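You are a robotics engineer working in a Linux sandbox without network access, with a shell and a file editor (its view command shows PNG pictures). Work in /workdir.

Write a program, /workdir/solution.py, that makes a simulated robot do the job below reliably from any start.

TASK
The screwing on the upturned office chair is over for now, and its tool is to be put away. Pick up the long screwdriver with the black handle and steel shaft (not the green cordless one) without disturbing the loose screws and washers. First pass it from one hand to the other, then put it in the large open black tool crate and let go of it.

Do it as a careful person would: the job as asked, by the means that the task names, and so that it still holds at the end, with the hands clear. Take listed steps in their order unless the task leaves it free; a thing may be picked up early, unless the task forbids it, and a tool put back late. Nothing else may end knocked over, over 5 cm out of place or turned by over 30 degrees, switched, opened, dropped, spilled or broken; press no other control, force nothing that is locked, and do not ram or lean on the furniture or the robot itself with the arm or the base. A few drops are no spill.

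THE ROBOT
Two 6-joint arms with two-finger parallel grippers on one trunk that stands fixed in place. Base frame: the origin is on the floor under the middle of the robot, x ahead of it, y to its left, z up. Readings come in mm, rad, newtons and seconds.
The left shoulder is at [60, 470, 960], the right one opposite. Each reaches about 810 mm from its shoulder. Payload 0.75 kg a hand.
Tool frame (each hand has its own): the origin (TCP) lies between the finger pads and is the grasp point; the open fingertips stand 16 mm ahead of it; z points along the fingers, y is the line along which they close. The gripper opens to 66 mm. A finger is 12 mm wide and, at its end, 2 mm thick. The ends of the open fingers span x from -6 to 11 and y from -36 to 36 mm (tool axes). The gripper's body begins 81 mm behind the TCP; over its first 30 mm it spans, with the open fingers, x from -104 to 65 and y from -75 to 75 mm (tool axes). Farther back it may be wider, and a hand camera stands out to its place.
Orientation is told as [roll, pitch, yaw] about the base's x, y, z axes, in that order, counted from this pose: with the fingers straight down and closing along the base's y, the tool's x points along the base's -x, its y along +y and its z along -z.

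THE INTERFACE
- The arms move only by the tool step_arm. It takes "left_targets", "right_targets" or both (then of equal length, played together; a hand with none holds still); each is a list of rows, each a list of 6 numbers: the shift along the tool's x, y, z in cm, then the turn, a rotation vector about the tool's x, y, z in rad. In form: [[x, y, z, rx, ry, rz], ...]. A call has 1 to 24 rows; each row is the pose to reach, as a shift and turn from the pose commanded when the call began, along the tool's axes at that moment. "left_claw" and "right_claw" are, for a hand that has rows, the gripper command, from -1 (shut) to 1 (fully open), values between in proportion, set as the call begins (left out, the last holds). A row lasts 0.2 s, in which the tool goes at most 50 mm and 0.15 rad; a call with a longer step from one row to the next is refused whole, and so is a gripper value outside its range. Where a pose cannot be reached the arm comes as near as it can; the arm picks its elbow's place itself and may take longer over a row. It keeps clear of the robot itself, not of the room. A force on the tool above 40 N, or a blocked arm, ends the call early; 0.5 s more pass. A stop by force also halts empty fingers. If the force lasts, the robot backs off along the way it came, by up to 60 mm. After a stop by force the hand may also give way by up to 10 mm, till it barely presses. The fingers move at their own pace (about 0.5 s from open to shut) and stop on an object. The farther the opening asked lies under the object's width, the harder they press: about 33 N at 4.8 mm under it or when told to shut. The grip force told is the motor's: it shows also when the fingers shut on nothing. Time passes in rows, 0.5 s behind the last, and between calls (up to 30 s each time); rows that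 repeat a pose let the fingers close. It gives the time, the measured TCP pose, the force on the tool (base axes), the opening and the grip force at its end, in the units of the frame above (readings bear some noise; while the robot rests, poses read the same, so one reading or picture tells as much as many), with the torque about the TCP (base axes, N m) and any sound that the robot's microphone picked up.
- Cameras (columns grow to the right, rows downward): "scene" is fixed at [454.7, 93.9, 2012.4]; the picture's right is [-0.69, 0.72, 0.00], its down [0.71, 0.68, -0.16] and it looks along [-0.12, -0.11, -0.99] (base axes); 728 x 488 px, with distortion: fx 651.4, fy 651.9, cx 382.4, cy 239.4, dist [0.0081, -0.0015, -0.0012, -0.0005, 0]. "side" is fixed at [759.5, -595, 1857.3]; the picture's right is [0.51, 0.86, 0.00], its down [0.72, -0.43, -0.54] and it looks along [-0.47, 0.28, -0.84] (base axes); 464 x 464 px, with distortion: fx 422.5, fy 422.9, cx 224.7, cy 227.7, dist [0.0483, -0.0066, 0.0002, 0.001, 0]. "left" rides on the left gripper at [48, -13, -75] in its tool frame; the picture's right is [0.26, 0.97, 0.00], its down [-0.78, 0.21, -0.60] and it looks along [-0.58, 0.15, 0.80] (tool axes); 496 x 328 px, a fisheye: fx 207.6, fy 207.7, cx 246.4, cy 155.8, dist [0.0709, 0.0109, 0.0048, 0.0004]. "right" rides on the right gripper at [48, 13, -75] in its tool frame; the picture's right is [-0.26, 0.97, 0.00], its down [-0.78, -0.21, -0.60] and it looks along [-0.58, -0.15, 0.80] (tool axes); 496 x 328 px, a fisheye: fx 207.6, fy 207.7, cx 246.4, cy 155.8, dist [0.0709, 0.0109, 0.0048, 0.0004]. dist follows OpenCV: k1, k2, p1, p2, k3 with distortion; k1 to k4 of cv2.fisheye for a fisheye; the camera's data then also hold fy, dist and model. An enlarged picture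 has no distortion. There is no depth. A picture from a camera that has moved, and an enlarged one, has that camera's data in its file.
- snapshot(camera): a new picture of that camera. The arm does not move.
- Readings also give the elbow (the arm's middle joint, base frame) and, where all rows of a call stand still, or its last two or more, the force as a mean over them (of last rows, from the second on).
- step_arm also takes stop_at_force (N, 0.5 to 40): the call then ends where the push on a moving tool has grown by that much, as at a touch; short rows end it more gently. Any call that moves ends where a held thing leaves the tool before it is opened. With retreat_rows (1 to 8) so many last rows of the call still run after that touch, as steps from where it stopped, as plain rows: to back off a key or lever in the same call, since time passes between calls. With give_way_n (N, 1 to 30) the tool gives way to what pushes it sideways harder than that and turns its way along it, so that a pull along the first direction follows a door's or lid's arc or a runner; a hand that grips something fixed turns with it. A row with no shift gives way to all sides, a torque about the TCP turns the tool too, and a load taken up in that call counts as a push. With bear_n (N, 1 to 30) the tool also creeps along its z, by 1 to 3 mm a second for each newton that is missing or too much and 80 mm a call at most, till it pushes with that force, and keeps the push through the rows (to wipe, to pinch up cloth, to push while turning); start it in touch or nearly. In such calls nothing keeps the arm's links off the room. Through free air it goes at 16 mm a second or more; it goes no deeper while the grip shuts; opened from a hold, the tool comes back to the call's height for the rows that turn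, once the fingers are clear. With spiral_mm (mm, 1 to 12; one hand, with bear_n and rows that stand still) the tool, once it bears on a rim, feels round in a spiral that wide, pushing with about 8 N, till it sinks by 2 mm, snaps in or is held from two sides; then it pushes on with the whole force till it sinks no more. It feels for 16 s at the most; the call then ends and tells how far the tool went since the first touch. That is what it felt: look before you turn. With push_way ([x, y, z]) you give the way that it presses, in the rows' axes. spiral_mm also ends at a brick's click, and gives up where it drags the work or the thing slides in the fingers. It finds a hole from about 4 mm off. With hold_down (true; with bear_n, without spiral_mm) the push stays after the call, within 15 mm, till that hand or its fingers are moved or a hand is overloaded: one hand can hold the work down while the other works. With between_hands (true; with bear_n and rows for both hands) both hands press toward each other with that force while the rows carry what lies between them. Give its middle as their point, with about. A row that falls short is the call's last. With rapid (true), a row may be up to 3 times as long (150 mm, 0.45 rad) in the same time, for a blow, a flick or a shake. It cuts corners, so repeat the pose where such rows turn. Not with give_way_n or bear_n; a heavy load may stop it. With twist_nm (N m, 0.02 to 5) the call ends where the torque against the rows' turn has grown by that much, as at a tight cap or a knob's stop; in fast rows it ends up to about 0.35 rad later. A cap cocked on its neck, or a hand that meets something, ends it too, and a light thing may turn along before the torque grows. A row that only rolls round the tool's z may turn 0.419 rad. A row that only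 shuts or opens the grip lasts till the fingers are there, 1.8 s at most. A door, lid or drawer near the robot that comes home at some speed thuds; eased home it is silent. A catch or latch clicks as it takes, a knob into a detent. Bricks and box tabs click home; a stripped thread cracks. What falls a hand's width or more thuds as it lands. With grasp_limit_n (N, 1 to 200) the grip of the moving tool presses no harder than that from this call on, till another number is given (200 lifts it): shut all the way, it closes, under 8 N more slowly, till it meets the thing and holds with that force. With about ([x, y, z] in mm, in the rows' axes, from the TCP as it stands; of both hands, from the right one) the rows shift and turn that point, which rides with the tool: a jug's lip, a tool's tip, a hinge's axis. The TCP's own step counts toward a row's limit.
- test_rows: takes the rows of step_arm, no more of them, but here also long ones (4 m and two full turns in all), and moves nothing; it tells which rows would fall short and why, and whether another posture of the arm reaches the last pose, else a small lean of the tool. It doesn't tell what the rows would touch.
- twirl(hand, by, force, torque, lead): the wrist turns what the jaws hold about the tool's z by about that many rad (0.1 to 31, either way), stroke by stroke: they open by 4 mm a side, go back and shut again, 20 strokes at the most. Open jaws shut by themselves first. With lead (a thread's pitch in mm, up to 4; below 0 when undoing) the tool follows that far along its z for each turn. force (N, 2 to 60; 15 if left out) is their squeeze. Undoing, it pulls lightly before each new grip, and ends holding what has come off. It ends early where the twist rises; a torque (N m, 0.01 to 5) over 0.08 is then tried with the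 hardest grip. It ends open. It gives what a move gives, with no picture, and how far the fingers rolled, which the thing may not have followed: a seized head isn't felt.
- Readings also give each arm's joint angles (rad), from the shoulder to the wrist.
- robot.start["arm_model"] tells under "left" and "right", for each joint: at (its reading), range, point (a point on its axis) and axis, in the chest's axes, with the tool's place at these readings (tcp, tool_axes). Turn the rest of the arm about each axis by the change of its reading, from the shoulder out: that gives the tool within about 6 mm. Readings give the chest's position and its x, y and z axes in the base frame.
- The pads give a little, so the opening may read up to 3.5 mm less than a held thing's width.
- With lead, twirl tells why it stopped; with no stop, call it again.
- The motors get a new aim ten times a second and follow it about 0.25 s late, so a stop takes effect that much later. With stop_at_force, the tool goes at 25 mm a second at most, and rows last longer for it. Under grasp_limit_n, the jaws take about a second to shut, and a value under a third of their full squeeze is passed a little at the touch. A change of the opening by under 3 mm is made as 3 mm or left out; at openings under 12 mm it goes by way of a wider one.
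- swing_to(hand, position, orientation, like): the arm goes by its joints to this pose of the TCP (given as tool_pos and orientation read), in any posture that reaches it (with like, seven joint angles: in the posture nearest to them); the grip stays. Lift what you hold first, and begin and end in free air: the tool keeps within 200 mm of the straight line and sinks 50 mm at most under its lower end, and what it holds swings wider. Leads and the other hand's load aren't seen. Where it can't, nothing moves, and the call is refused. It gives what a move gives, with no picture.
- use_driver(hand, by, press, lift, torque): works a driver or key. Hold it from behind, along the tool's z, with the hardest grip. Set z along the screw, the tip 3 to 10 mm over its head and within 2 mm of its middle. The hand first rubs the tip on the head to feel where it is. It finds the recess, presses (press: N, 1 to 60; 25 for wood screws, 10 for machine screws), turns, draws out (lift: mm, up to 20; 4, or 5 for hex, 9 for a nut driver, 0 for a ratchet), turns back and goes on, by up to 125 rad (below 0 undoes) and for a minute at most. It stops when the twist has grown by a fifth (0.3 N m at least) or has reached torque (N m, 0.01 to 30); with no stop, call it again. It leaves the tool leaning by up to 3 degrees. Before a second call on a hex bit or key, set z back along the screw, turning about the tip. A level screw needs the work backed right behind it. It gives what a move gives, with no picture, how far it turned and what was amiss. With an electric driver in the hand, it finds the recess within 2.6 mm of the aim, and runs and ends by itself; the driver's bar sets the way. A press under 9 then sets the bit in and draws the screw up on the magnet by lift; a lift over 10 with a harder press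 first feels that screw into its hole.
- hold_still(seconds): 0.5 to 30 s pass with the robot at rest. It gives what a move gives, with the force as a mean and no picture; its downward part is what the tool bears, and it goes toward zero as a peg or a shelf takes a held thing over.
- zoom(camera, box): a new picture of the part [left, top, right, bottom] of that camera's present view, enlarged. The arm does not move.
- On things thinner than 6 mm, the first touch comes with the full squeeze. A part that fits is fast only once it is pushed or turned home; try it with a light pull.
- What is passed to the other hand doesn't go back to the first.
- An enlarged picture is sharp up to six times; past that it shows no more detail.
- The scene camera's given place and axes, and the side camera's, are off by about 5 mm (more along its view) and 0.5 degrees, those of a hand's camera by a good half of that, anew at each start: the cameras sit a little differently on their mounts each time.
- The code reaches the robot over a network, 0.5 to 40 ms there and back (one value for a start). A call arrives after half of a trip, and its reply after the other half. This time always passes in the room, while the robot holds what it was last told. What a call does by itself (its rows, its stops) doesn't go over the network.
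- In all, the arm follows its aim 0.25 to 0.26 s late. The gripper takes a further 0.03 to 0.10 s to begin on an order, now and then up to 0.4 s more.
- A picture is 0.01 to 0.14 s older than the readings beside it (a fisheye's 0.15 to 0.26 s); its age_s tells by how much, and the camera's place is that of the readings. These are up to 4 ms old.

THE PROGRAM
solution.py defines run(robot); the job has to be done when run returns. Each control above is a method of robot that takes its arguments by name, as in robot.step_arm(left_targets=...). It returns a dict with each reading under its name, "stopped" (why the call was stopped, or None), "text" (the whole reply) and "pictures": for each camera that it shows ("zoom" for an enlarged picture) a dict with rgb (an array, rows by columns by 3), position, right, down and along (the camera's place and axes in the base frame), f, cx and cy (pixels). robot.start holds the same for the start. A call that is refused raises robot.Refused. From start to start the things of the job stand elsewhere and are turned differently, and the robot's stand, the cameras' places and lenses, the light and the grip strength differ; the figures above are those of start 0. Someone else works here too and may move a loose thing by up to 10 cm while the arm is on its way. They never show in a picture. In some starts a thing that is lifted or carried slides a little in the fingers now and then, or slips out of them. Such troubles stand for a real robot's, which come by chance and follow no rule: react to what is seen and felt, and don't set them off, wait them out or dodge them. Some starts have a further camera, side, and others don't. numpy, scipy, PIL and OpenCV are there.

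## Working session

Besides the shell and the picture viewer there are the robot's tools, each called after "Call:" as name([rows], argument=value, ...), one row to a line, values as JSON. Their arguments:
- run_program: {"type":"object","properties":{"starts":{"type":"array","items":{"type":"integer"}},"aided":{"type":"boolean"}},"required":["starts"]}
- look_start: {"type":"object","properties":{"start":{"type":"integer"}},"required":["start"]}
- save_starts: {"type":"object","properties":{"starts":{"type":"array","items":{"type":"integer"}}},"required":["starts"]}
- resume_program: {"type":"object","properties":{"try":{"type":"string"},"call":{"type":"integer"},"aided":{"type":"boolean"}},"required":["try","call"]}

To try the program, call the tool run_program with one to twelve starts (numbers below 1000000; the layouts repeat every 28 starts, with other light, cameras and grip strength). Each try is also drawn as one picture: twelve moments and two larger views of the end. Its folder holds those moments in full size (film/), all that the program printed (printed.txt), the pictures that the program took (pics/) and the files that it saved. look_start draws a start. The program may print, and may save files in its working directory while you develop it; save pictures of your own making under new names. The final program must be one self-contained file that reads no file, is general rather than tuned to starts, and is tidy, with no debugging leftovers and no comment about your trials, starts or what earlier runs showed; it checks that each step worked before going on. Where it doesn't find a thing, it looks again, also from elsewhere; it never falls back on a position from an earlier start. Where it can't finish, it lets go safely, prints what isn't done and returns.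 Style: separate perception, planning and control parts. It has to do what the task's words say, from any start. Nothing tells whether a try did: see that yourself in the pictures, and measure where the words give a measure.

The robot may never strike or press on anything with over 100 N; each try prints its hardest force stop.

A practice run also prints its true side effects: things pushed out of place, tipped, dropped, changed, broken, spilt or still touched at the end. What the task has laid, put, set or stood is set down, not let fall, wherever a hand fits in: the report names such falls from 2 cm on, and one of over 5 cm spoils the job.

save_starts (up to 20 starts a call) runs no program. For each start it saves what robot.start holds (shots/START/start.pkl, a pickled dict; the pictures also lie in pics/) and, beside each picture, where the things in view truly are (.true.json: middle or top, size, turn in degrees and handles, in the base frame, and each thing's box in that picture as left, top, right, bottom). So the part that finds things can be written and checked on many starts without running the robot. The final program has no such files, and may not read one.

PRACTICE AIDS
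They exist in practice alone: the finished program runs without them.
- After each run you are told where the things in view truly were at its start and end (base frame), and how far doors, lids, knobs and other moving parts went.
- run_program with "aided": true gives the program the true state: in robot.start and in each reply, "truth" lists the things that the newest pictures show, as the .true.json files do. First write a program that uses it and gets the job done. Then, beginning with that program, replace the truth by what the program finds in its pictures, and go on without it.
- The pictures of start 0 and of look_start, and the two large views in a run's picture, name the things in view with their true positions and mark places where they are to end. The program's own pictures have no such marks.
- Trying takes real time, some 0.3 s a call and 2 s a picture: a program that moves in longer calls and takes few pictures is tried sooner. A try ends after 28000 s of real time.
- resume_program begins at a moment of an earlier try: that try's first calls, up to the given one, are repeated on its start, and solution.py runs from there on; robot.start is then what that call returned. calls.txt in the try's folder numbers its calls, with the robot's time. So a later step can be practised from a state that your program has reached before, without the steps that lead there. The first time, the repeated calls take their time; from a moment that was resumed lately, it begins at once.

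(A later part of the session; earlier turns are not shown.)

View /workdir/dev/v.png

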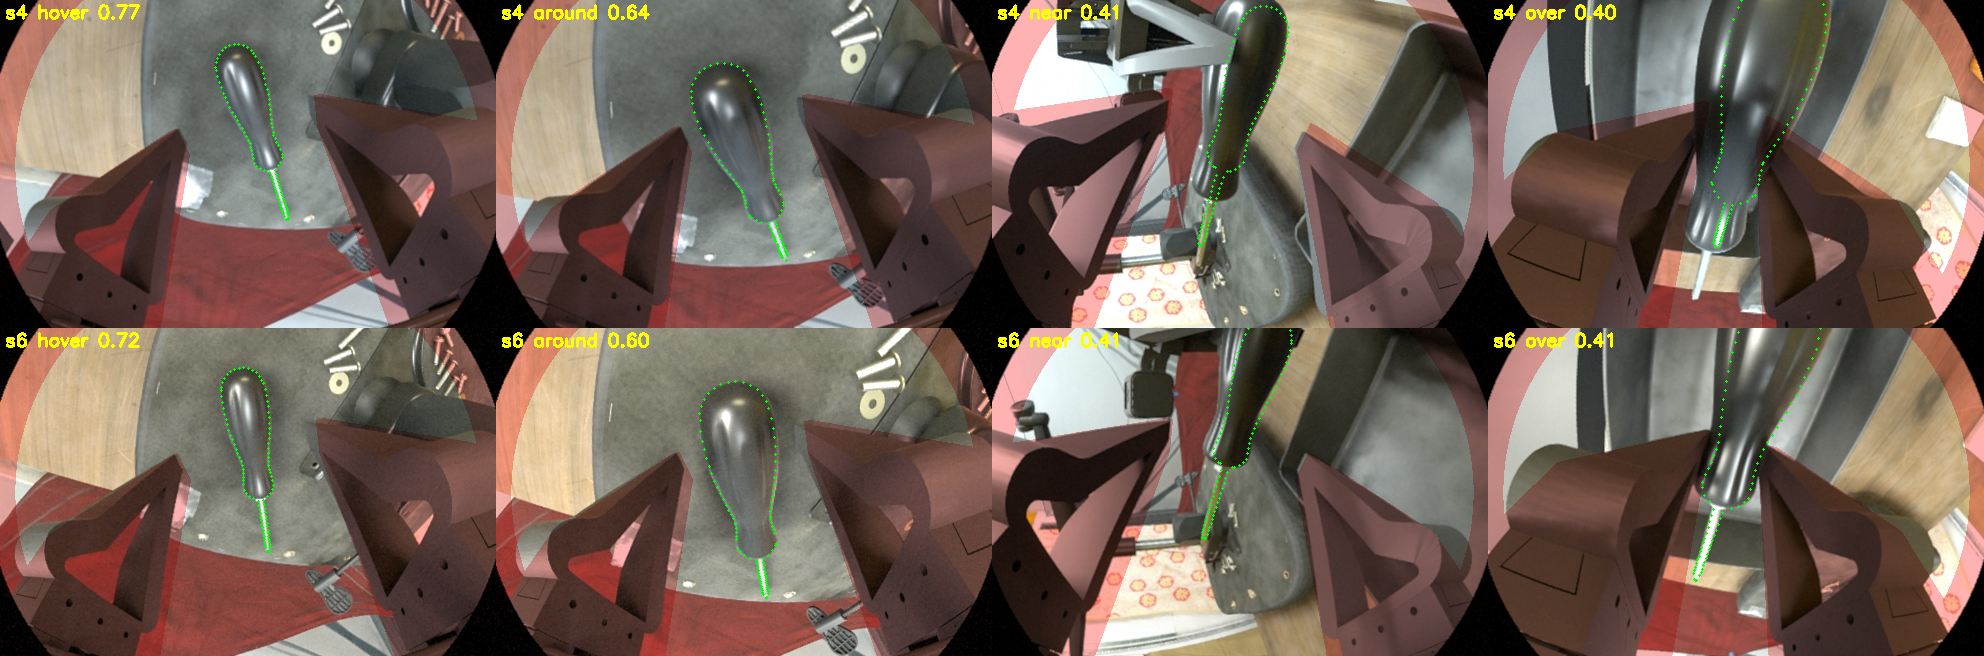

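```bash
cd /workdir && ls src dev runs && cat src/a_head.py src/b_driver.py src/c_view.py src/d_see_driver.py
```

```text
dev:
build.sh
core.py
dead.py
m0.png
m1.png
m2.png
mont.py
show.py
t1.py
t2.py
util.py
v.png
v1.png
v2.png

runs:
003_start0
004_start0
005_start12
005_start2
005_start7
005_start9
006_start1
006_start2
006_start3
006_start4
006_start5
006_start6
006_start7
006_start9

src:
a_head.py
b_driver.py
c_view.py
d_see_driver.py
exp1.py
exp2.py
exp_base.py
exp_base2.py
"""Take the black screwdriver off the upturned chair, pass it from hand to hand and lay it in the crate.

The file has five parts: geometry, the shapes of things, perception, planning and control.
Lengths are in mm, angles in rad; a pose is a 4 x 4 matrix in the robot's base frame.
"""
import itertools
from dataclasses import dataclass, replace

import cv2
import numpy as np
from scipy.spatial.transform import Rotation

# ---------------------------------------------------------------------------------------------
# Geometry
# ---------------------------------------------------------------------------------------------

UP = np.array([0.0, 0.0, 1.0])
FINGERS_DOWN = np.diag([-1.0, 1.0, -1.0])
DEG = np.pi / 180


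def norm(v):
    return np.sqrt(np.einsum("...i,...i->...", v, v))


def dot(a, b):
    return np.einsum("...i,...i->...", a, b)


def unit(v):
    v = np.asarray(v, float)
    return v / (norm(v)[..., None] + 1e-12)


def heading(yaw):
    """Level unit vectors at these angles from the base's x."""
    return np.stack([np.cos(yaw), np.sin(yaw), np.zeros_like(yaw)], -1)


def turn(vector):
    return Rotation.from_rotvec(vector).as_matrix()


def make_pose(axes, origin):
    pose = np.eye(4)
    pose[:3, :3], pose[:3, 3] = axes, origin
    return pose


def tool_pose(origin, roll=0.0, pitch=0.0, yaw=0.0):
    return make_pose(Rotation.from_euler("xyz", [roll, pitch, yaw]).as_matrix() @ FINGERS_DOWN, origin)


def shifted(pose, base=(0, 0, 0), own=(0, 0, 0)):
    """The pose moved along the base's axes and along its own."""
    return make_pose(pose[:3, :3], pose[:3, 3] + base + pose[:3, :3] @ own)


def to_base(pose, points):
    return np.asarray(points) @ pose[:3, :3].T + pose[:3, 3]


def to_local(pose, points):
    return (np.asarray(points) - pose[:3, 3]) @ pose[:3, :3]


def offset(start, goal):
    """Shift and rotation vector that lead from start to goal, in start's axes."""
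    return to_local(start, goal[:3, 3]), Rotation.from_matrix(start[:3, :3].T @ goal[:3, :3]).as_rotvec()


def between(start, goal, share):
    shift, rotation = offset(start, goal)
    return start @ make_pose(turn(share * rotation), share * shift)


def distance_to_segment(points, a, b):
    share = np.clip(dot(points - a, b - a) / (dot(b - a, b - a) + 1e-9), 0, 1)
    return norm(points - a - share[..., None] * (b - a))


@dataclass(frozen=True)
class Driver:
    """The screwdriver: the butt of its handle and the direction to its tip."""
    butt: np.ndarray
    axis: np.ndarray

    LENGTH = 222.0
    BELLY, WAIST = 33.0, 86.0
    # Distance from the butt and radius there.
    PROFILE = np.array([[0, 0], [1, 5.5], [4, 10.5], [8, 13.6], [15, 16.0], [22, 17.1], [30, 17.4], [45, 16.8],
                        [60, 14.8], [75, 12.4], [85, 11.5], [95, 12.6], [108, 14.8], [113, 13.8], [117, 9.0],
                        [118, 5.2], [124.5, 5.2], [125, 3.0], [217, 3.0], [222, 0.5]])
    # Lying on a flat top: the height of its axis at the butt, and the slope towards the tip.
    REST_HEIGHT, REST_SLOPE = 16.8, -0.035

    @classmethod
    def radius(cls, station):
        return np.interp(station, *cls.PROFILE.T)

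    def at(self, station):
        return self.butt + np.asarray(station, float)[..., None] * self.axis

    def moved(self, pose):
        return Driver(to_base(pose, self.butt), pose[:3, :3] @ self.axis)

    def seen_from(self, pose):
        return self.moved(np.linalg.inv(pose))


# ---------------------------------------------------------------------------------------------
# Perception
# ---------------------------------------------------------------------------------------------

def blur(image, sigma):
    return cv2.GaussianBlur(image, (0, 0), sigma) if sigma else image


class View:
    """A picture with its camera, and how well it supports the edges of a shape."""

    def __init__(self, picture):
        self.rgb = np.asarray(picture["rgb"], np.uint8)
        self.eye = np.array(picture["position"], float)
        self.axes = unit([picture["right"], picture["down"], picture["along"]])
        self.focal = np.array([picture["f"], picture.get("fy", picture["f"])], float)
        self.centre = np.array([picture["cx"], picture["cy"]], float)
        self.fisheye = picture.get("model") == "fisheye"
        self.dist = np.array(picture.get("dist", np.zeros(5)), float)
        self.size = np.array(self.rgb.shape[1::-1])
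        self.log = np.log(self.rgb.astype(np.float32) + 20)
        self.usable = np.ones(self.rgb.shape[:2], np.uint8)
        if self.fisheye:
            columns, rows = np.meshgrid(*map(np.arange, self.size))
            self.usable[np.hypot(columns - self.size[0] / 2, rows - self.size[1] / 2) > 0.47 * self.size[0]] = 0
        self._edges = {}

    def project(self, points):
        return self._pixels((points - self.eye) @ self.axes.T)

    def _pixels(self, local):
        x, y, z = np.moveaxis(local, -1, 0)
        k = self.dist
        if self.fisheye:
            aside = np.hypot(x, y) + 1e-9
            angle = np.arctan2(aside, z)
            a2 = angle * angle
            scale = angle * (1 + a2 * (k[0] + a2 * (k[1] + a2 * (k[2] + a2 * k[3])))) / aside
            u, v = x * scale, y * scale
        else:
            depth = np.maximum(z, 1.0)
            u, v = np.clip(x / depth, -2, 2), np.clip(y / depth, -2, 2)
            r2 = u * u + v * v
            scale = 1 + r2 * (k[0] + r2 * (k[1] + r2 * k[4]))
            u, v = (u * scale + 2 * k[2] * u * v + k[3] * (r2 + 2 * u * u),
                    v * scale + 2 * k[3] * u * v + k[2] * (r2 + 2 * v * v))
        return np.stack([u, v], -1) * self.focal + self.centre

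    @staticmethod
    def _look_up(image, pixels):
        flat = np.asarray(pixels, np.float32).reshape(-1, pixels.shape[-2], 2)
        values = cv2.remap(image, flat, None, cv2.INTER_LINEAR, borderMode=cv2.BORDER_CONSTANT)
        return values.reshape(pixels.shape[:-1] + image.shape[2:])

    def sample(self, image, points):
        return self._look_up(image, self.project(points))

    def shows(self, points):
        return self.sample(self.usable, points) > 0

    def hide(self, corners):
        """Leave out the part of the picture that a convex body covers."""
        pixels = np.clip(self.project(corners), -4000, 4000)
        cv2.fillConvexPoly(self.usable, cv2.convexHull(np.round(pixels).astype(np.int32)), 0)
        self._edges.clear()

    def edges(self, spread):
        if spread not in self._edges:
            self._edges[spread] = (blur(self.edges(0), spread) * np.sqrt(1 + spread ** 2 / 2) if spread
                                   else edge_field(self.log) * self.usable[..., None])
        return self._edges[spread]

    def support(self, points, normals, spread, brighter=0.0):
        """About -1 to 1: is there an edge at each point, along the plane with that normal?

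        brighter: the weight given to the picture getting brighter the way that the normal points.
        """
        local, across = (points - self.eye) @ self.axes.T, normals @ self.axes.T
        a, b = across[..., 0], across[..., 1]
        if self.fisheye:
            lean = across[..., 2] / (norm(local) + local[..., 2])
            a, b = a - lean * local[..., 0], b - lean * local[..., 1]
        field = self._look_up(self.edges(spread), self._pixels(local))
        length = np.hypot(a, b) + 1e-9
        a, b = a / length, b / length
        return (field[..., 0] * (a * a - b * b) + field[..., 1] * 2 * a * b
                + brighter * (field[..., 2] * a + field[..., 3] * b)) / (1 + np.abs(brighter))


def edge_field(image):
    """Edges as vectors at twice their normal's angle, and the grey slope: about 1 long whatever the contrast."""
    grey = image.mean(2, keepdims=True)
    channels = np.concatenate([blur(grey, 0.7)[..., None], 0.6 * blur(image - grey, 1.0)], 2)
    gx, gy = (cv2.Scharr(channels, -1, *order, scale=1 / 32) for order in ((1, 0), (0, 1)))
    xx, yy, xy = (gx * gx).sum(2), (gy * gy).sum(2), (gx * gy).sum(2)
    energy = xx + yy
    floor = 3 * np.median(energy) + 0.01 ** 2
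    level = 0.5 * energy + blur(energy, 2.0) + floor
    root = np.sqrt(level)
    return np.stack([(xx - yy) / level, 2 * xy / level, gx[..., 0] / root, gy[..., 0] / root], -1)


def evolve(merit, population, spreads, rounds=14):
    """Differential evolution on ever sharper edges. Gives the best member and its merit."""
    rng = np.random.default_rng(0)
    population = np.array(population, float)
    for spread in spreads:
        scores = merit(population, spread)
        for _ in range(rounds):
            count = len(population)
            leader = population[rng.choice(np.argsort(-scores)[:count // 4], count)]
            a, b = population[rng.permutation(count)], population[rng.permutation(count)]
            pull, stir = rng.uniform(0, 1, (2, count, 1))
            trial = population + pull * (leader - population) + 0.7 * stir * (a - b)
            trial_scores = merit(trial, spread)
            better = trial_scores > scores
            population[better], scores[better] = trial[better], trial_scores[better]
    best = scores.argmax()
    return population[best], float(scores[best])


def fit(merit, sigma, spreads, seeds=3000, keep=100):
    """The best parameters about zero, where each is thought to lie within about its sigma."""
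    sigma = np.asarray(sigma, float)

    def posterior(normalised, spread):
        return merit(normalised * sigma, spread) - 0.004 * dot(normalised, normalised)

    pool = np.random.default_rng(1).normal(size=(seeds, len(sigma)))
    pool[0] = 0
    best, _ = evolve(posterior, pool[np.argsort(-posterior(pool, spreads[0]))[:keep]], spreads)
    return best * sigma, float(merit((best * sigma)[None], spreads[-1])[0])


def finger_corners(width, side):
    """Corners of the hull round one finger, in the tool's frame."""
    corners = np.array([[-6, 0, 16], [11, 0, 16], [-6, 3, 16], [11, 3, 16], [-17, 0, -62], [20, 0, -62],
                        [-17, 34, -40], [20, 34, -40], [-17, 36, -75], [20, 36, -75], [-17, 0, -85], [20, 0, -85]])
    return (corners + [0, width / 2, 0]) * [1, side, 1]


def hide_fingers(view, pose, width):
    for side in (-1, 1):
        view.hide(to_base(pose, finger_corners(width + 3, side)))


class Outline:
    """The outline that screwdrivers show to a camera: both flanks and the two round ends of the handle."""
    FLANK = np.r_[np.arange(14.0, 109, 4.5), 121.0, np.arange(128.0, 214, 6.0), 218.5, 220.5]
    STATIONS = np.tile(FLANK, 2)
    SIDES = np.repeat([1.0, -1.0], len(FLANK))
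    RADII = Driver.radius(STATIONS)
    SLOPES = (Driver.radius(STATIONS + 1) - Driver.radius(STATIONS - 1)) / 2
    # Each end as a ball: its station, its radius, the way that it faces, and the angles used of its rim.
    ENDS = ((15.7, 15.7, -1, np.linspace(-1.3, 1.3, 13)), (106.0, 14.6, 1, np.array([-1.1, -0.8, -0.5, 0.5, 0.8, 1.1])))
    ON_HANDLE = np.r_[STATIONS < 118, np.ones(len(ENDS[0][3]) + len(ENDS[1][3]), bool)]
    BRIGHTER_OUTSIDE = np.where(ON_HANDLE, 0.45, -0.15)

    @classmethod
    def trace(cls, eye, butt, axis, girth=1.0):
        """Points and outward normals for n screwdrivers. The handle has flats, so its girth varies."""
        butt, axis, girth = butt[:, None], axis[:, None], np.reshape(girth, (-1, 1))
        ahead = dot(eye - butt, axis)
        aside = eye - butt - ahead[..., None] * axis
        toward = unit(aside)
        across = np.cross(axis, toward)
        radii = cls.RADII * np.where(cls.STATIONS < 118, girth, 1.0)
        cos = np.clip((radii + cls.SLOPES * (ahead - cls.STATIONS)) / norm(aside), -1, 1)
        radial = cos[..., None] * toward + (cls.SIDES * np.sqrt(1 - cos ** 2))[..., None] * across
        points = [butt + cls.STATIONS[:, None] * axis + radii[..., None] * radial]
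        normals = [radial - cls.SLOPES[:, None] * axis]
        for station, radius, facing, angles in cls.ENDS:
            size = (radius * girth)[..., None]
            middle = butt + (station + facing * (radius - size)) * axis
            sight = unit(eye - middle)
            outward = np.cross(across, sight)
            outward *= facing * np.sign(dot(outward, axis))[..., None]
            sin = np.minimum(size / norm(eye - middle)[..., None], 1)
            rim = np.cos(angles)[:, None] * outward + np.sin(angles)[:, None] * across
            normals.append(sin * sight + np.sqrt(1 - sin ** 2) * rim)
            points.append(middle + size * normals[-1])
        return np.concatenate(points, 1), np.concatenate(normals, 1)

    @classmethod
    def in_sight(cls, eye, driver):
        """Which of the points the screwdriver's own handle leaves open to the camera."""
        points = cls.trace(eye, driver.butt[None], driver.axis[None])[0][0]
        stations = np.arange(16.0, 107, 6)
        gaps = distance_to_segment(driver.at(stations)[:, None], eye, points)
        return (gaps > Driver.radius(stations)[:, None] - 1.6).all(0)


def fit_driver(view, guess, axes, shift, swing, spreads=(5, 2.5, 1.2, 0)):
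    """Fit the screwdriver near a guess. shift and swing: how far it may be off along and about the axes."""
    pivot = 60.0
    seen = Outline.in_sight(view.eye, guess)

    def place(parameters):
        axis = Rotation.from_rotvec(parameters[:, 3:6] @ axes.T).apply(guess.axis)
        return guess.at(pivot) + parameters[:, :3] @ axes.T - pivot * axis, axis

    def merit(parameters, spread):
        points, normals = Outline.trace(view.eye, *place(parameters), 1 + parameters[:, 6])
        return view.support(points[:, seen], normals[:, seen], spread, Outline.BRIGHTER_OUTSIDE[seen]).mean(1)

    best, score = fit(merit, np.r_[shift, swing, 0.025], spreads)
    butt, axis = place(best[None])
    fit_driver.girth=1+best[6]
    return Driver(butt[0], axis[0]), score
```

```bash
cd /workdir && cat dev/util.py dev/show.py dev/t1.py dev/t2.py dev/build.sh; cat src/exp_base2.py src/exp2.py
```

```text
import json, cv2, numpy as np, pickle, glob, os, sys
sys.path.insert(0,'/workdir/dev'); sys.path.insert(0,'/workdir')
from mont import montage
def load_pic(path):
    d=json.load(open(path[:-4]+'.json'))
    d={k:(np.array(v) if isinstance(v,list) else v) for k,v in d.items()}
    d['rgb']=cv2.imread(path)[:,:,::-1].copy()
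    return d
def proj(p,X):
    X=np.asarray(X,float); c=(X-p['position'])@np.array([p['right'],p['down'],p['along']]).T
    x,y,z=c[...,0],c[...,1],c[...,2]
    m=p.get('model')
    if m=='fisheye':
        r=np.hypot(x,y)+1e-9; t=np.arctan2(r,z); k=p['dist']; td=t*(1+k[0]*t**2+k[1]*t**4+k[2]*t**6+k[3]*t**8)
        u,v=x/r*td,y/r*td
    else:
        u,v=x/z,y/z
        if m=='radial':
            k=p['dist']; r2=u*u+v*v; g=1+k[0]*r2+k[1]*r2*r2+k[4]*r2**3
            u,v=u*g+2*k[2]*u*v+k[3]*(r2+2*u*u), v*g+k[2]*(r2+2*v*v)+2*k[3]*u*v
    return np.stack([p['f']*u+p['cx'],p.get('fy',p['f'])*v+p['cy']],-1)
def ortho(p,origin,ax,ay,w,h,res):
    xs=(np.arange(int(w/res))+.5)*res; ys=(np.arange(int(h/res))+.5)*res
    X=np.asarray(origin,float)+xs[None,:,None]*np.asarray(ax,float)+ys[:,None,None]*np.asarray(ay,float)
    uv=proj(p,X).astype(np.float32)
    return cv2.remap(p['rgb'][:,:,::-1],uv[...,0],uv[...,1],cv2.INTER_CUBIC)
def truth(s):
    return {t['name']:t for t in json.load(open(f'/workdir/shots/{s}/pics/000_scene.true.json'))['things']}
import sys; sys.path.insert(0,'/workdir/dev')
from util import *
def shots(run):
    """[(log record, picture path, last reading)] in order"""
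    recs=[]; last=None
    for d in map(json.loads,open(run+'/log.jsonl')):
        if 'left_tool_pos' in d['r']: last=d['r']
        if d['call'] in('snapshot','zoom'): recs.append((d,last))
    fs=sorted(f for f in glob.glob(run+'/pics/*.png') if not os.path.basename(f).startswith('000'))
    assert len(fs)==len(recs),(run,len(fs),len(recs))
    return [(d,f,l) for (d,l),f in zip(recs,fs)]
def bright(i,g=0.75): return np.clip((i/255.)**g*255,0,255).astype(np.uint8)
if __name__=='__main__':
    sel=sys.argv[1].split(','); cols=int(sys.argv[2]); w=int(sys.argv[3]); ims=[]
    for run in sys.argv[4:]:
        for d,f,l in shots(run):
            c=d['kw']['camera']+('z' if d['call']=='zoom' else '')
            if c in sel or f"{c}:{d['tag']}" in sel or str(d['n']) in sel:
                i=bright(cv2.imread(f)); cv2.putText(i,f"s{run.split('start')[1]} {d['n']} {c} {d['tag']}",(5,18),0,.6,(0,255,255),2); ims.append(i)
    cv2.imwrite('/workdir/dev/v.png',montage(ims,cols,w))
import sys,time; sys.path.insert(0,'/workdir/dev')
from show import *
import core as C
from core import Driver, View, DEG
np.set_printoptions(suppress=True,linewidth=200,precision=1)
def true_driver(r):
    t=next((t for t in r['truth'] if t['name']=='black screwdriver'),None)
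    if t is None: return None
    c=np.array(t['centre']); u=C.unit(c-np.array(t['handles'][0])); return Driver(c-111*u,u)
def hand_pose(l,h): return C.tool_pose(l[h+'_tool_pos'],*l[h+'_orientation'])
def draw(v,d,im=None,k=1,col=(0,255,0)):
    if im is None:
        im=bright(v.rgb[:,:,::-1].copy()); im[v.usable==0]=im[v.usable==0]*[0.7,0.7,1]
        im=cv2.resize(im,None,fx=k,fy=k,interpolation=cv2.INTER_CUBIC)
    if d is None: return im
    P,N=C.Outline.trace(v.eye,d.butt[None],d.axis[None],getattr(C.fit_driver,"girth",1)); s=C.Outline.in_sight(v.eye,d)
    for p in v.project(P[0][s]): cv2.circle(im,tuple(np.clip(np.round((p+.5)*k-.5),-999,9999).astype(int)),1,col,-1)
    return im
def rel(d,T):
    l=d.seen_from(T); s=-l.butt[0]/l.axis[0]; return np.r_[s,l.at(s)[1:],np.degrees(l.axis[1:])]
if __name__=='__main__':
  sel=sys.argv[1].split(','); ims=[]
  for run in sys.argv[2:]:
    for d,f,l in shots(run):
        h=d['kw']['camera']
        if f"{h}:{d['tag']}" not in sel: continue
        v=View(load_pic(f)); g=true_driver(d['r']); T=hand_pose(l,h); t=time.time()
        if hasattr(C,'hide_fingers'): C.hide_fingers(v,T,l[h+'_width'])
        e,sc=C.fit_driver(v,g,T[:3,:3],[10,10,10],[0,5*DEG,5*DEG])
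        print(run[-7:],d['tag'],'%.2f'%sc,'fit',rel(e,T),'read',rel(g,T),'%.1fs'%(time.time()-t))
        im=draw(v,e); cv2.putText(im,f"s{run.split('start')[1]} {d['tag']} {sc:.2f}",(5,18),0,.6,(0,255,255),2); ims.append(im)
  cv2.imwrite('dev/v.png',montage(ims,4))
from t1 import *
sel=sys.argv[1].split(',')
for run in sys.argv[2:]:
    out=[]
    for d,f,l in shots(run):
        h=d['kw']['camera']
        if f"{h}:{d['tag']}" not in sel: continue
        v=View(load_pic(f)); g=true_driver(d['r']); T=hand_pose(l,h)
        C.hide_fingers(v,T,l[h+'_width'])
        e,sc=C.fit_driver(v,g,T[:3,:3],[12,12,12],[0,5*DEG,5*DEG])
        x=rel(e,T)-rel(g,T)
        out.append('%.2f g%.2f %3.0f %3.0f %3.0f %2.0f %2.0f'%(sc,C.fit_driver.girth,*x))
    print(run[-2:],' | '.join(out))
cd /workdir; cat src/[a-z]_*.py > dev/core.py
import json, numpy as np, builtins
_out=open('trace.txt','w')
def print(*a): builtins.print(*a,file=_out,flush=True)
from scipy.spatial.transform import Rotation as Rot
DOWN=np.diag([-1.,1,-1])
def unit(v): v=np.asarray(v,float); return v/np.linalg.norm(v)
def rot(v): return Rot.from_rotvec(v).as_matrix()
def frame(R,p):
    T=np.eye(4); T[:3,:3]=R; T[:3,3]=p; return T
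def shifted(T,d=(0,0,0),own=(0,0,0)):
    return frame(T[:3,:3],T[:3,3]+np.asarray(d,float)+T[:3,:3]@np.asarray(own,float))
def rpy(r,p,y,pos): return frame(Rot.from_euler('xyz',[r,p,y],degrees=True).as_matrix()@DOWN,pos)
class Log:
    def __init__(s,robot):
        s.r=robot; s.n=0; s.f=open('log.jsonl','w'); s.state=dict(robot.start); s.write('start',{},robot.start)
    def write(s,name,kw,r):
        d={k:v for k,v in r.items() if k not in('pictures','arm_model')}
        s.f.write(json.dumps(dict(n=s.n,call=name,tag=getattr(s,'tag',''),kw=kw,r=d),default=lambda o:np.asarray(o).tolist())+'\n'); s.f.flush()
    def __call__(s,name,**kw):
        s.n+=1; r=getattr(s.r,name)(**kw); s.write(name,kw,r)
        if 'left_tool_pos' in r: s.state=r
        s.last=r
        return r
    def pose(s,h):
        return frame(Rot.from_euler('xyz',s.state[h+'_orientation']).as_matrix()@DOWN,s.state[h+'_tool_pos'])
    def move(s,h,T,step=30,turn=.09,tag='',**kw):
        for _ in range(4):
            A=s.pose(h); d=A[:3,:3].T@(T[:3,3]-A[:3,3]); w=Rot.from_matrix(A[:3,:3].T@T[:3,:3]).as_rotvec()
            n=int(np.ceil(1.5*max(np.linalg.norm(d)/step,np.linalg.norm(w)/turn)))+1
            part=min(1,23/n); n=min(n,23)
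            t=np.arange(1,n+1)/n; t=part*t*t*(3-2*t); t=np.append(t,t[-1])
            r=s('step_arm',**{h+'_targets':np.hstack([t[:,None]*d/10,t[:,None]*w]).tolist()},**kw)
            if part==1 or r['stopped']: break
        A=s.pose(h)
        print(s.n,tag,h,'err',np.round(A[:3,3]-T[:3,3],1),np.round(np.degrees(Rot.from_matrix(A[:3,:3]@T[:3,:3].T).as_rotvec()),1),'F',r[h+'_wrist_force'],'w',r[h+'_width'],r[h+'_grasp_force'],r['stopped'] or '')
        return r
    def grip(s,h,width,**kw):
        r=s('step_arm',**{h+'_targets':[[0]*6]*3,h+'_claw':width/33-1},**kw); print(s.n,'grip',h,r[h+'_width'],r[h+'_grasp_force'],r[h+'_wrist_force'],r['stopped'] or ''); return r
    def pic(s,cam,tag=''):
        s.tag=tag; r=s('snapshot',camera=cam); s.tag=''; return r
    def zoom_at(s,cam,X,half,tag=''):
        p=s.r.start['pictures'].get(cam)
        if p is None: return
        c=np.array([p['right'],p['down'],p['along']])@(np.asarray(X)-p['position']); u=p['f']*c[0]/c[2]+p['cx']; v=p['f']*c[1]/c[2]+p['cy']; k=half*p['f']/c[2]
        H,W=p['rgb'].shape[:2]
        box=[max(0,int(u-k)),max(0,int(v-k)),min(W,int(u+k)),min(H,int(v+k))]
        if box[2]-box[0]<20 or box[3]-box[1]<20: return
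        s.tag=tag; r=s('zoom',camera=cam,box=box); s.tag=''; return r
def thing(r,name): return next((t for t in r['truth'] if t['name']==name),None)
def driver(r):
    t=thing(r,'black screwdriver'); c=np.array(t['centre']); u=unit(c-np.array(t['handles'][0])); return c-111*u,u
def rel(L,h,tag=''):
    b,u=driver(L.last); T=L.pose(h); bl=T[:3,:3].T@(b-T[:3,3]); ul=T[:3,:3].T@u; s=-bl[0]/ul[0]
    print('   REL',tag,h,'s=%.1f y=%.1f z=%.1f'%(s,*(bl+s*ul)[1:]),'dir',np.round(np.degrees(ul[1:]),1),'world',np.round(b+111*u))
SR,SL=33,86
def plan(b,u):
    g=b+SR*u
    for roll in range(0,40,2):
        x=-u; z=unit(np.array([0,0,-1])+u*u[2]); z=rot(x*np.radians(roll))@z
        if z[0]<0 and roll: z=rot(x*np.radians(-2*roll))@z
        if np.linalg.norm(g-203*z-[60,-470,960])<580: break
    print('roll',roll)
    return frame(np.array([x,np.cross(z,x),z]).T,g-z*(roll*.3)),roll
def lost(L,h):
    if L.state[h+'_width']<5:
        builtins.print('LOST',h,L.n); L('hold_still',seconds=2); L.pic(h,'lost'); L.pic('scene','lost'); builtins.print(driver(L.last)); L.zoom_at('scene',driver(L.last)[0],250,'lost'); return True
def run(robot):
    L=Log(robot); b,u=driver(robot.start); cr=thing(robot.start,'open tool crate'); side='side' in robot.start['pictures']
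    L.move('left',rpy(0,0,-10,[270,440,1050]),tag='park')
    z0=L.pose('right')[2,3]
    L.move('right',rpy(0,0,0,[280,-450,z0]),tag='in')
    L.move('right',rpy(0,0,-30,[290,-470,950]),tag='ready')
    L.pic('scene','parked'); L.zoom_at('scene',b+111*u,200,'sd')
    if side: L.pic('side','parked'); L.zoom_at('side',b+111*u,200,'sd')
    L.pic('left','parked')
    G,roll=plan(b,u); H=shifted(G,own=(0,0,-80))
    L.move('right',shifted(H,(-100,-30,10)),tag='pre'); L.pic('right','pre')
    L.move('right',H,tag='hover'); L.pic('right','hover'); L.pic('scene','hover')
    b,u=driver(L.last); G,roll=plan(b,u); H=shifted(G,own=(0,0,-80)); L.move('right',shifted(G,own=(0,0,-62)),tag='hover'); L.pic('right','hover2')
    L.grip('right',66-roll*.7)
    L.move('right',shifted(G,own=(0,0,-38)),step=10); L.pic('right','near'); rel(L,'right')
    L.move('right',shifted(G,own=(0,0,-18)),step=5,tag='down'); L.pic('right','around'); rel(L,'right')
    for k in range(3):
        L.move('right',shifted(G,own=(0,0,3)),step=4,tag='down'); rel(L,'right')
        if (np.linalg.inv(G)@L.pose('right'))[2,3]>-3: break
    L.pic('right','around2')
    L.grip('right',0); L.pic('right','shut'); rel(L,'right')
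    L.move('right',H,step=10); L.pic('right','lifted'); rel(L,'right')
    if lost(L,'right'): return
    L.move('right',shifted(H,(-130,30,20))); L.pic('right','held'); rel(L,'right')
    if lost(L,'right'): return
    P=np.array([320,-10,960.])
    L.move('right',rpy(20,0,-20,[350,-180,960]))
    if lost(L,'right'): return
    R=rpy(70,0,0,P); L.move('right',R,tag='offer'); L.move('right',R); L.pic('right','offer'); rel(L,'right')
    if lost(L,'right'): return
    L.zoom_at('scene',P+[60,0,0],200,'offer')
    L.pic('scene'); b,u=driver(L.last)
    x=-u; z=rot(np.radians([-70,0,0]))@[0,0,-1]; z=unit(z-x*(x@z)); G=frame(np.array([x,np.cross(z,x),z]).T,b+SL*u-5*z)
    L.move('left',shifted(G,own=(45,0,-100)),tag='face'); L.pic('left','face'); rel(L,'left')
    L.move('left',shifted(G,own=(25,0,-60))); L.pic('left','face2'); rel(L,'left')
    L.move('left',shifted(G,own=(0,0,-40))); L.pic('left','near'); L.pic('right','near')
    L.move('left',G,step=8,stop_at_force=10); L.pic('left','around'); rel(L,'left')
    L.grip('left',0); L.pic('left','both'); rel(L,'left'); rel(L,'right')
    L.grip('right',66)
    L.move('right',shifted(L.pose('right'),own=(0,0,-70)),step=12); L.pic('left','away'); L.pic('right','away'); rel(L,'left')
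    if lost(L,'left'): return
    L.move('right',rpy(10,0,0,[280,-400,1030])); L.pic('scene','crate'); cr=thing(L.last,'open tool crate')
    c=np.array(cr['centre']); yaw=(cr['yaw']%180)-180
    T=rpy(0,0,yaw,[c[0],c[1],930]); T=shifted(T,own=(25,0,0))
    L.move('left',T,tag='over'); L.move('left',T); L.pic('left','over'); rel(L,'left')
    if lost(L,'left'): return
    L.move('left',shifted(T,(0,0,-60)),step=15); L.pic('left','mid'); rel(L,'left')
    L.move('left',shifted(T,(0,0,-135)),step=15); L.pic('left','low'); rel(L,'left')
    r=L.move('left',shifted(T,(0,0,-170)),step=4,stop_at_force=4); L.pic('left','down'); print('    z',L.pose('left')[2,3]); rel(L,'left')
    L.grip('left',45); L.pic('left','open'); rel(L,'left')
    L.move('left',T,step=15); L.grip('left',66); L.pic('left','up')
    L.move('left',rpy(0,0,-10,[270,440,1050]),tag='park'); L.pic('scene','end'); L.zoom_at('scene',c,250,'end')
```

```bash
cd /workdir && sh dev/build.sh && cd dev && cd .. && time python dev/t2.py right:pre,right:hover,right:hover2,right:near,right:around runs/006_start* && python dev/t2.py left:face,left:face2,left:near,left:around,left:over runs/006_start*
```

```text
t1 0.10 g1.01   5  -4  11  3 -1 | 0.32 g0.98 -10  14  25 -1 -6 | 0.32 g1.00  -9  11  25 -4 -6 | 0.67 g0.99   1  -3   5  3 -3 | 0.65 g0.99   2  -3   4  3 -3 | 0.55 g0.99  15  -8   8  4  2
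t2 0.09 g1.01  -1  -6   7  3 -2 | 0.37 g0.97 -13  14  27 -4 -3 | 0.63 g0.99  -2  -3   4 -2 -1 | 0.66 g1.00  -2  -3   5 -2 -1 | 0.64 g0.99  -1  -2   3 -2 -1 | 0.56 g1.00   4  -1   4 -2  0
t3 0.12 g1.01   2   1  -0  1  0 | 0.71 g0.95   2   2   2 -2  0 | 0.36 g0.99  -8  20  19 -8 -3 | 0.59 g0.99   2   2   2 -2  0 | 0.61 g0.98   2   1   2 -2 -0 | 0.57 g0.99   3  -6  -1 -1 -1
t4 0.08 g1.01  11  -6   6  2  2 | 0.77 g0.99   4  -3   3  2  3 | 0.75 g0.98   2  -3   3  3  3 | 0.67 g0.99   1  -3   2  3  2 | 0.63 g0.99   1  -3   2  2  2 | 0.54 g0.98  -9   4  -5  1 -2
t5 0.13 g1.00   3   7   2 -4 -1 | 0.68 g1.00   4   4  -8 -2  3 | 0.66 g0.99   3   3  -8 -2  2 | 0.63 g1.00   1   2  -9 -2  3 | 0.60 g1.00  -0   1 -10 -2  3 | 0.57 g1.00 -15   6 -21 -3 -3
t6 0.24 g1.02  -1  -5 -10 -6  2 | 0.69 g0.99   5  -1   2 -6  1 | 0.72 g0.99   5  -1   1 -6  1 | 0.66 g1.00   4  -2   1 -6  1 | 0.60 g1.00   3  -2  -1 -6  1 | 0.53 g0.98  -3  -4  -8 -6 -2
t7 0.16 g1.01   8   8  14  2  3 | 0.67 g1.00   0   7   2  5  1 | 0.62 g1.01   0   6   2  4  1 | 0.71 g0.99   0   4   4  5 -1 | 0.65 g1.00  -0   3   3  5 -0 | 0.53 g0.99  -5  -2   3  4 -3
t9 0.18 g1.00   8  -2  23  4  3 | 0.70 g1.01   3  -2   1  2 -2 | 0.71 g1.00   5  -2   1  2 -1 | 0.74 g1.00   6  -2   3  2 -3 | 0.73 g1.00   8  -2   3  3 -3 | 0.61 g1.01  24  -9  11  3  2
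t1 0.43 g0.96  -1   5  23 -1 -3 | 0.45 g0.97   2   6  24 -1 -2 | 0.45 g0.96 -13   7  28 -2 -3 | 0.39 g0.98 -21   7  25 -1 -6 | 0.46 g1.02  -7   4   6  1 -1
t2 0.35 g0.97  -7   8  12  1 -3 | 0.37 g0.98  -5  10  26 -0 -2 | 0.36 g0.96 -13   8  19  1 -0 | 0.38 g0.96 -19  10  23  0 -6 | 0.47 g1.01 -13  -2   4  3 -1
t3 0.33 g0.97   6   8  17  1 -0 | 0.33 g0.97  -2   9  25  0 -1 | 0.46 g0.97  -9  12  37 -1 -0 | 0.45 g0.98 -13  11  33 -2 -5 | 0.52 g1.01  -5   3   8  1  2
t4 0.42 g0.96 -38   1  31 -2 -3 | 0.61 g1.02 -24  -5 -12  1 -6 | 0.53 g0.99 -20  -5 -14  1 -6 | 0.41 g1.00 -23  -1  -9 -1 -5 | 0.39 g1.01   3   4  24  3  8
t5 0.47 g0.97 -18  -7  11 -0 -5 | 0.56 g0.98 -13  -8  -1  0 -4 | 0.47 g0.97 -18  -5   6 -1 -5 | 0.35 g1.01 -23  -3   6 -0 -5 | 0.41 g0.99   2  11  43  0 10
t6 0.37 g0.96  12   1  31 -3 -3 | 0.43 g0.95  10   2  27 -3 -2 | 0.44 g0.97  -6   4  37 -3 -3 | 0.44 g0.97 -19   6  37 -3 -6 | 0.44 g0.99 -17   7  27 -1 -4
t7 0.41 g0.97  -7  11  16 -0 -5 | 0.51 g0.96  -1   8   7 -0 -4 | 0.46 g0.96 -12  10  23 -1 -6 | 0.45 g0.98 -18  10  22 -2 -6 | 0.33 g0.98  17  12  51  1 13
t9 0.53 g0.94  24  15  21 -4 -1 | 0.50 g0.96  15  13  27 -5 -1 | 0.41 g0.98   8  15  37 -5 -1 | 0.44 g0.98   0  15  35 -6 -5
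real	0m10.374s
user	0m10.033s
sys	0m0.455s
```

```bash
cd /workdir && python dev/show.py left:face,left:face2,left:near,left:around 4 480 runs/006_start1 runs/006_start3 runs/006_start5 runs/006_start9
```

```text
(no output)
```

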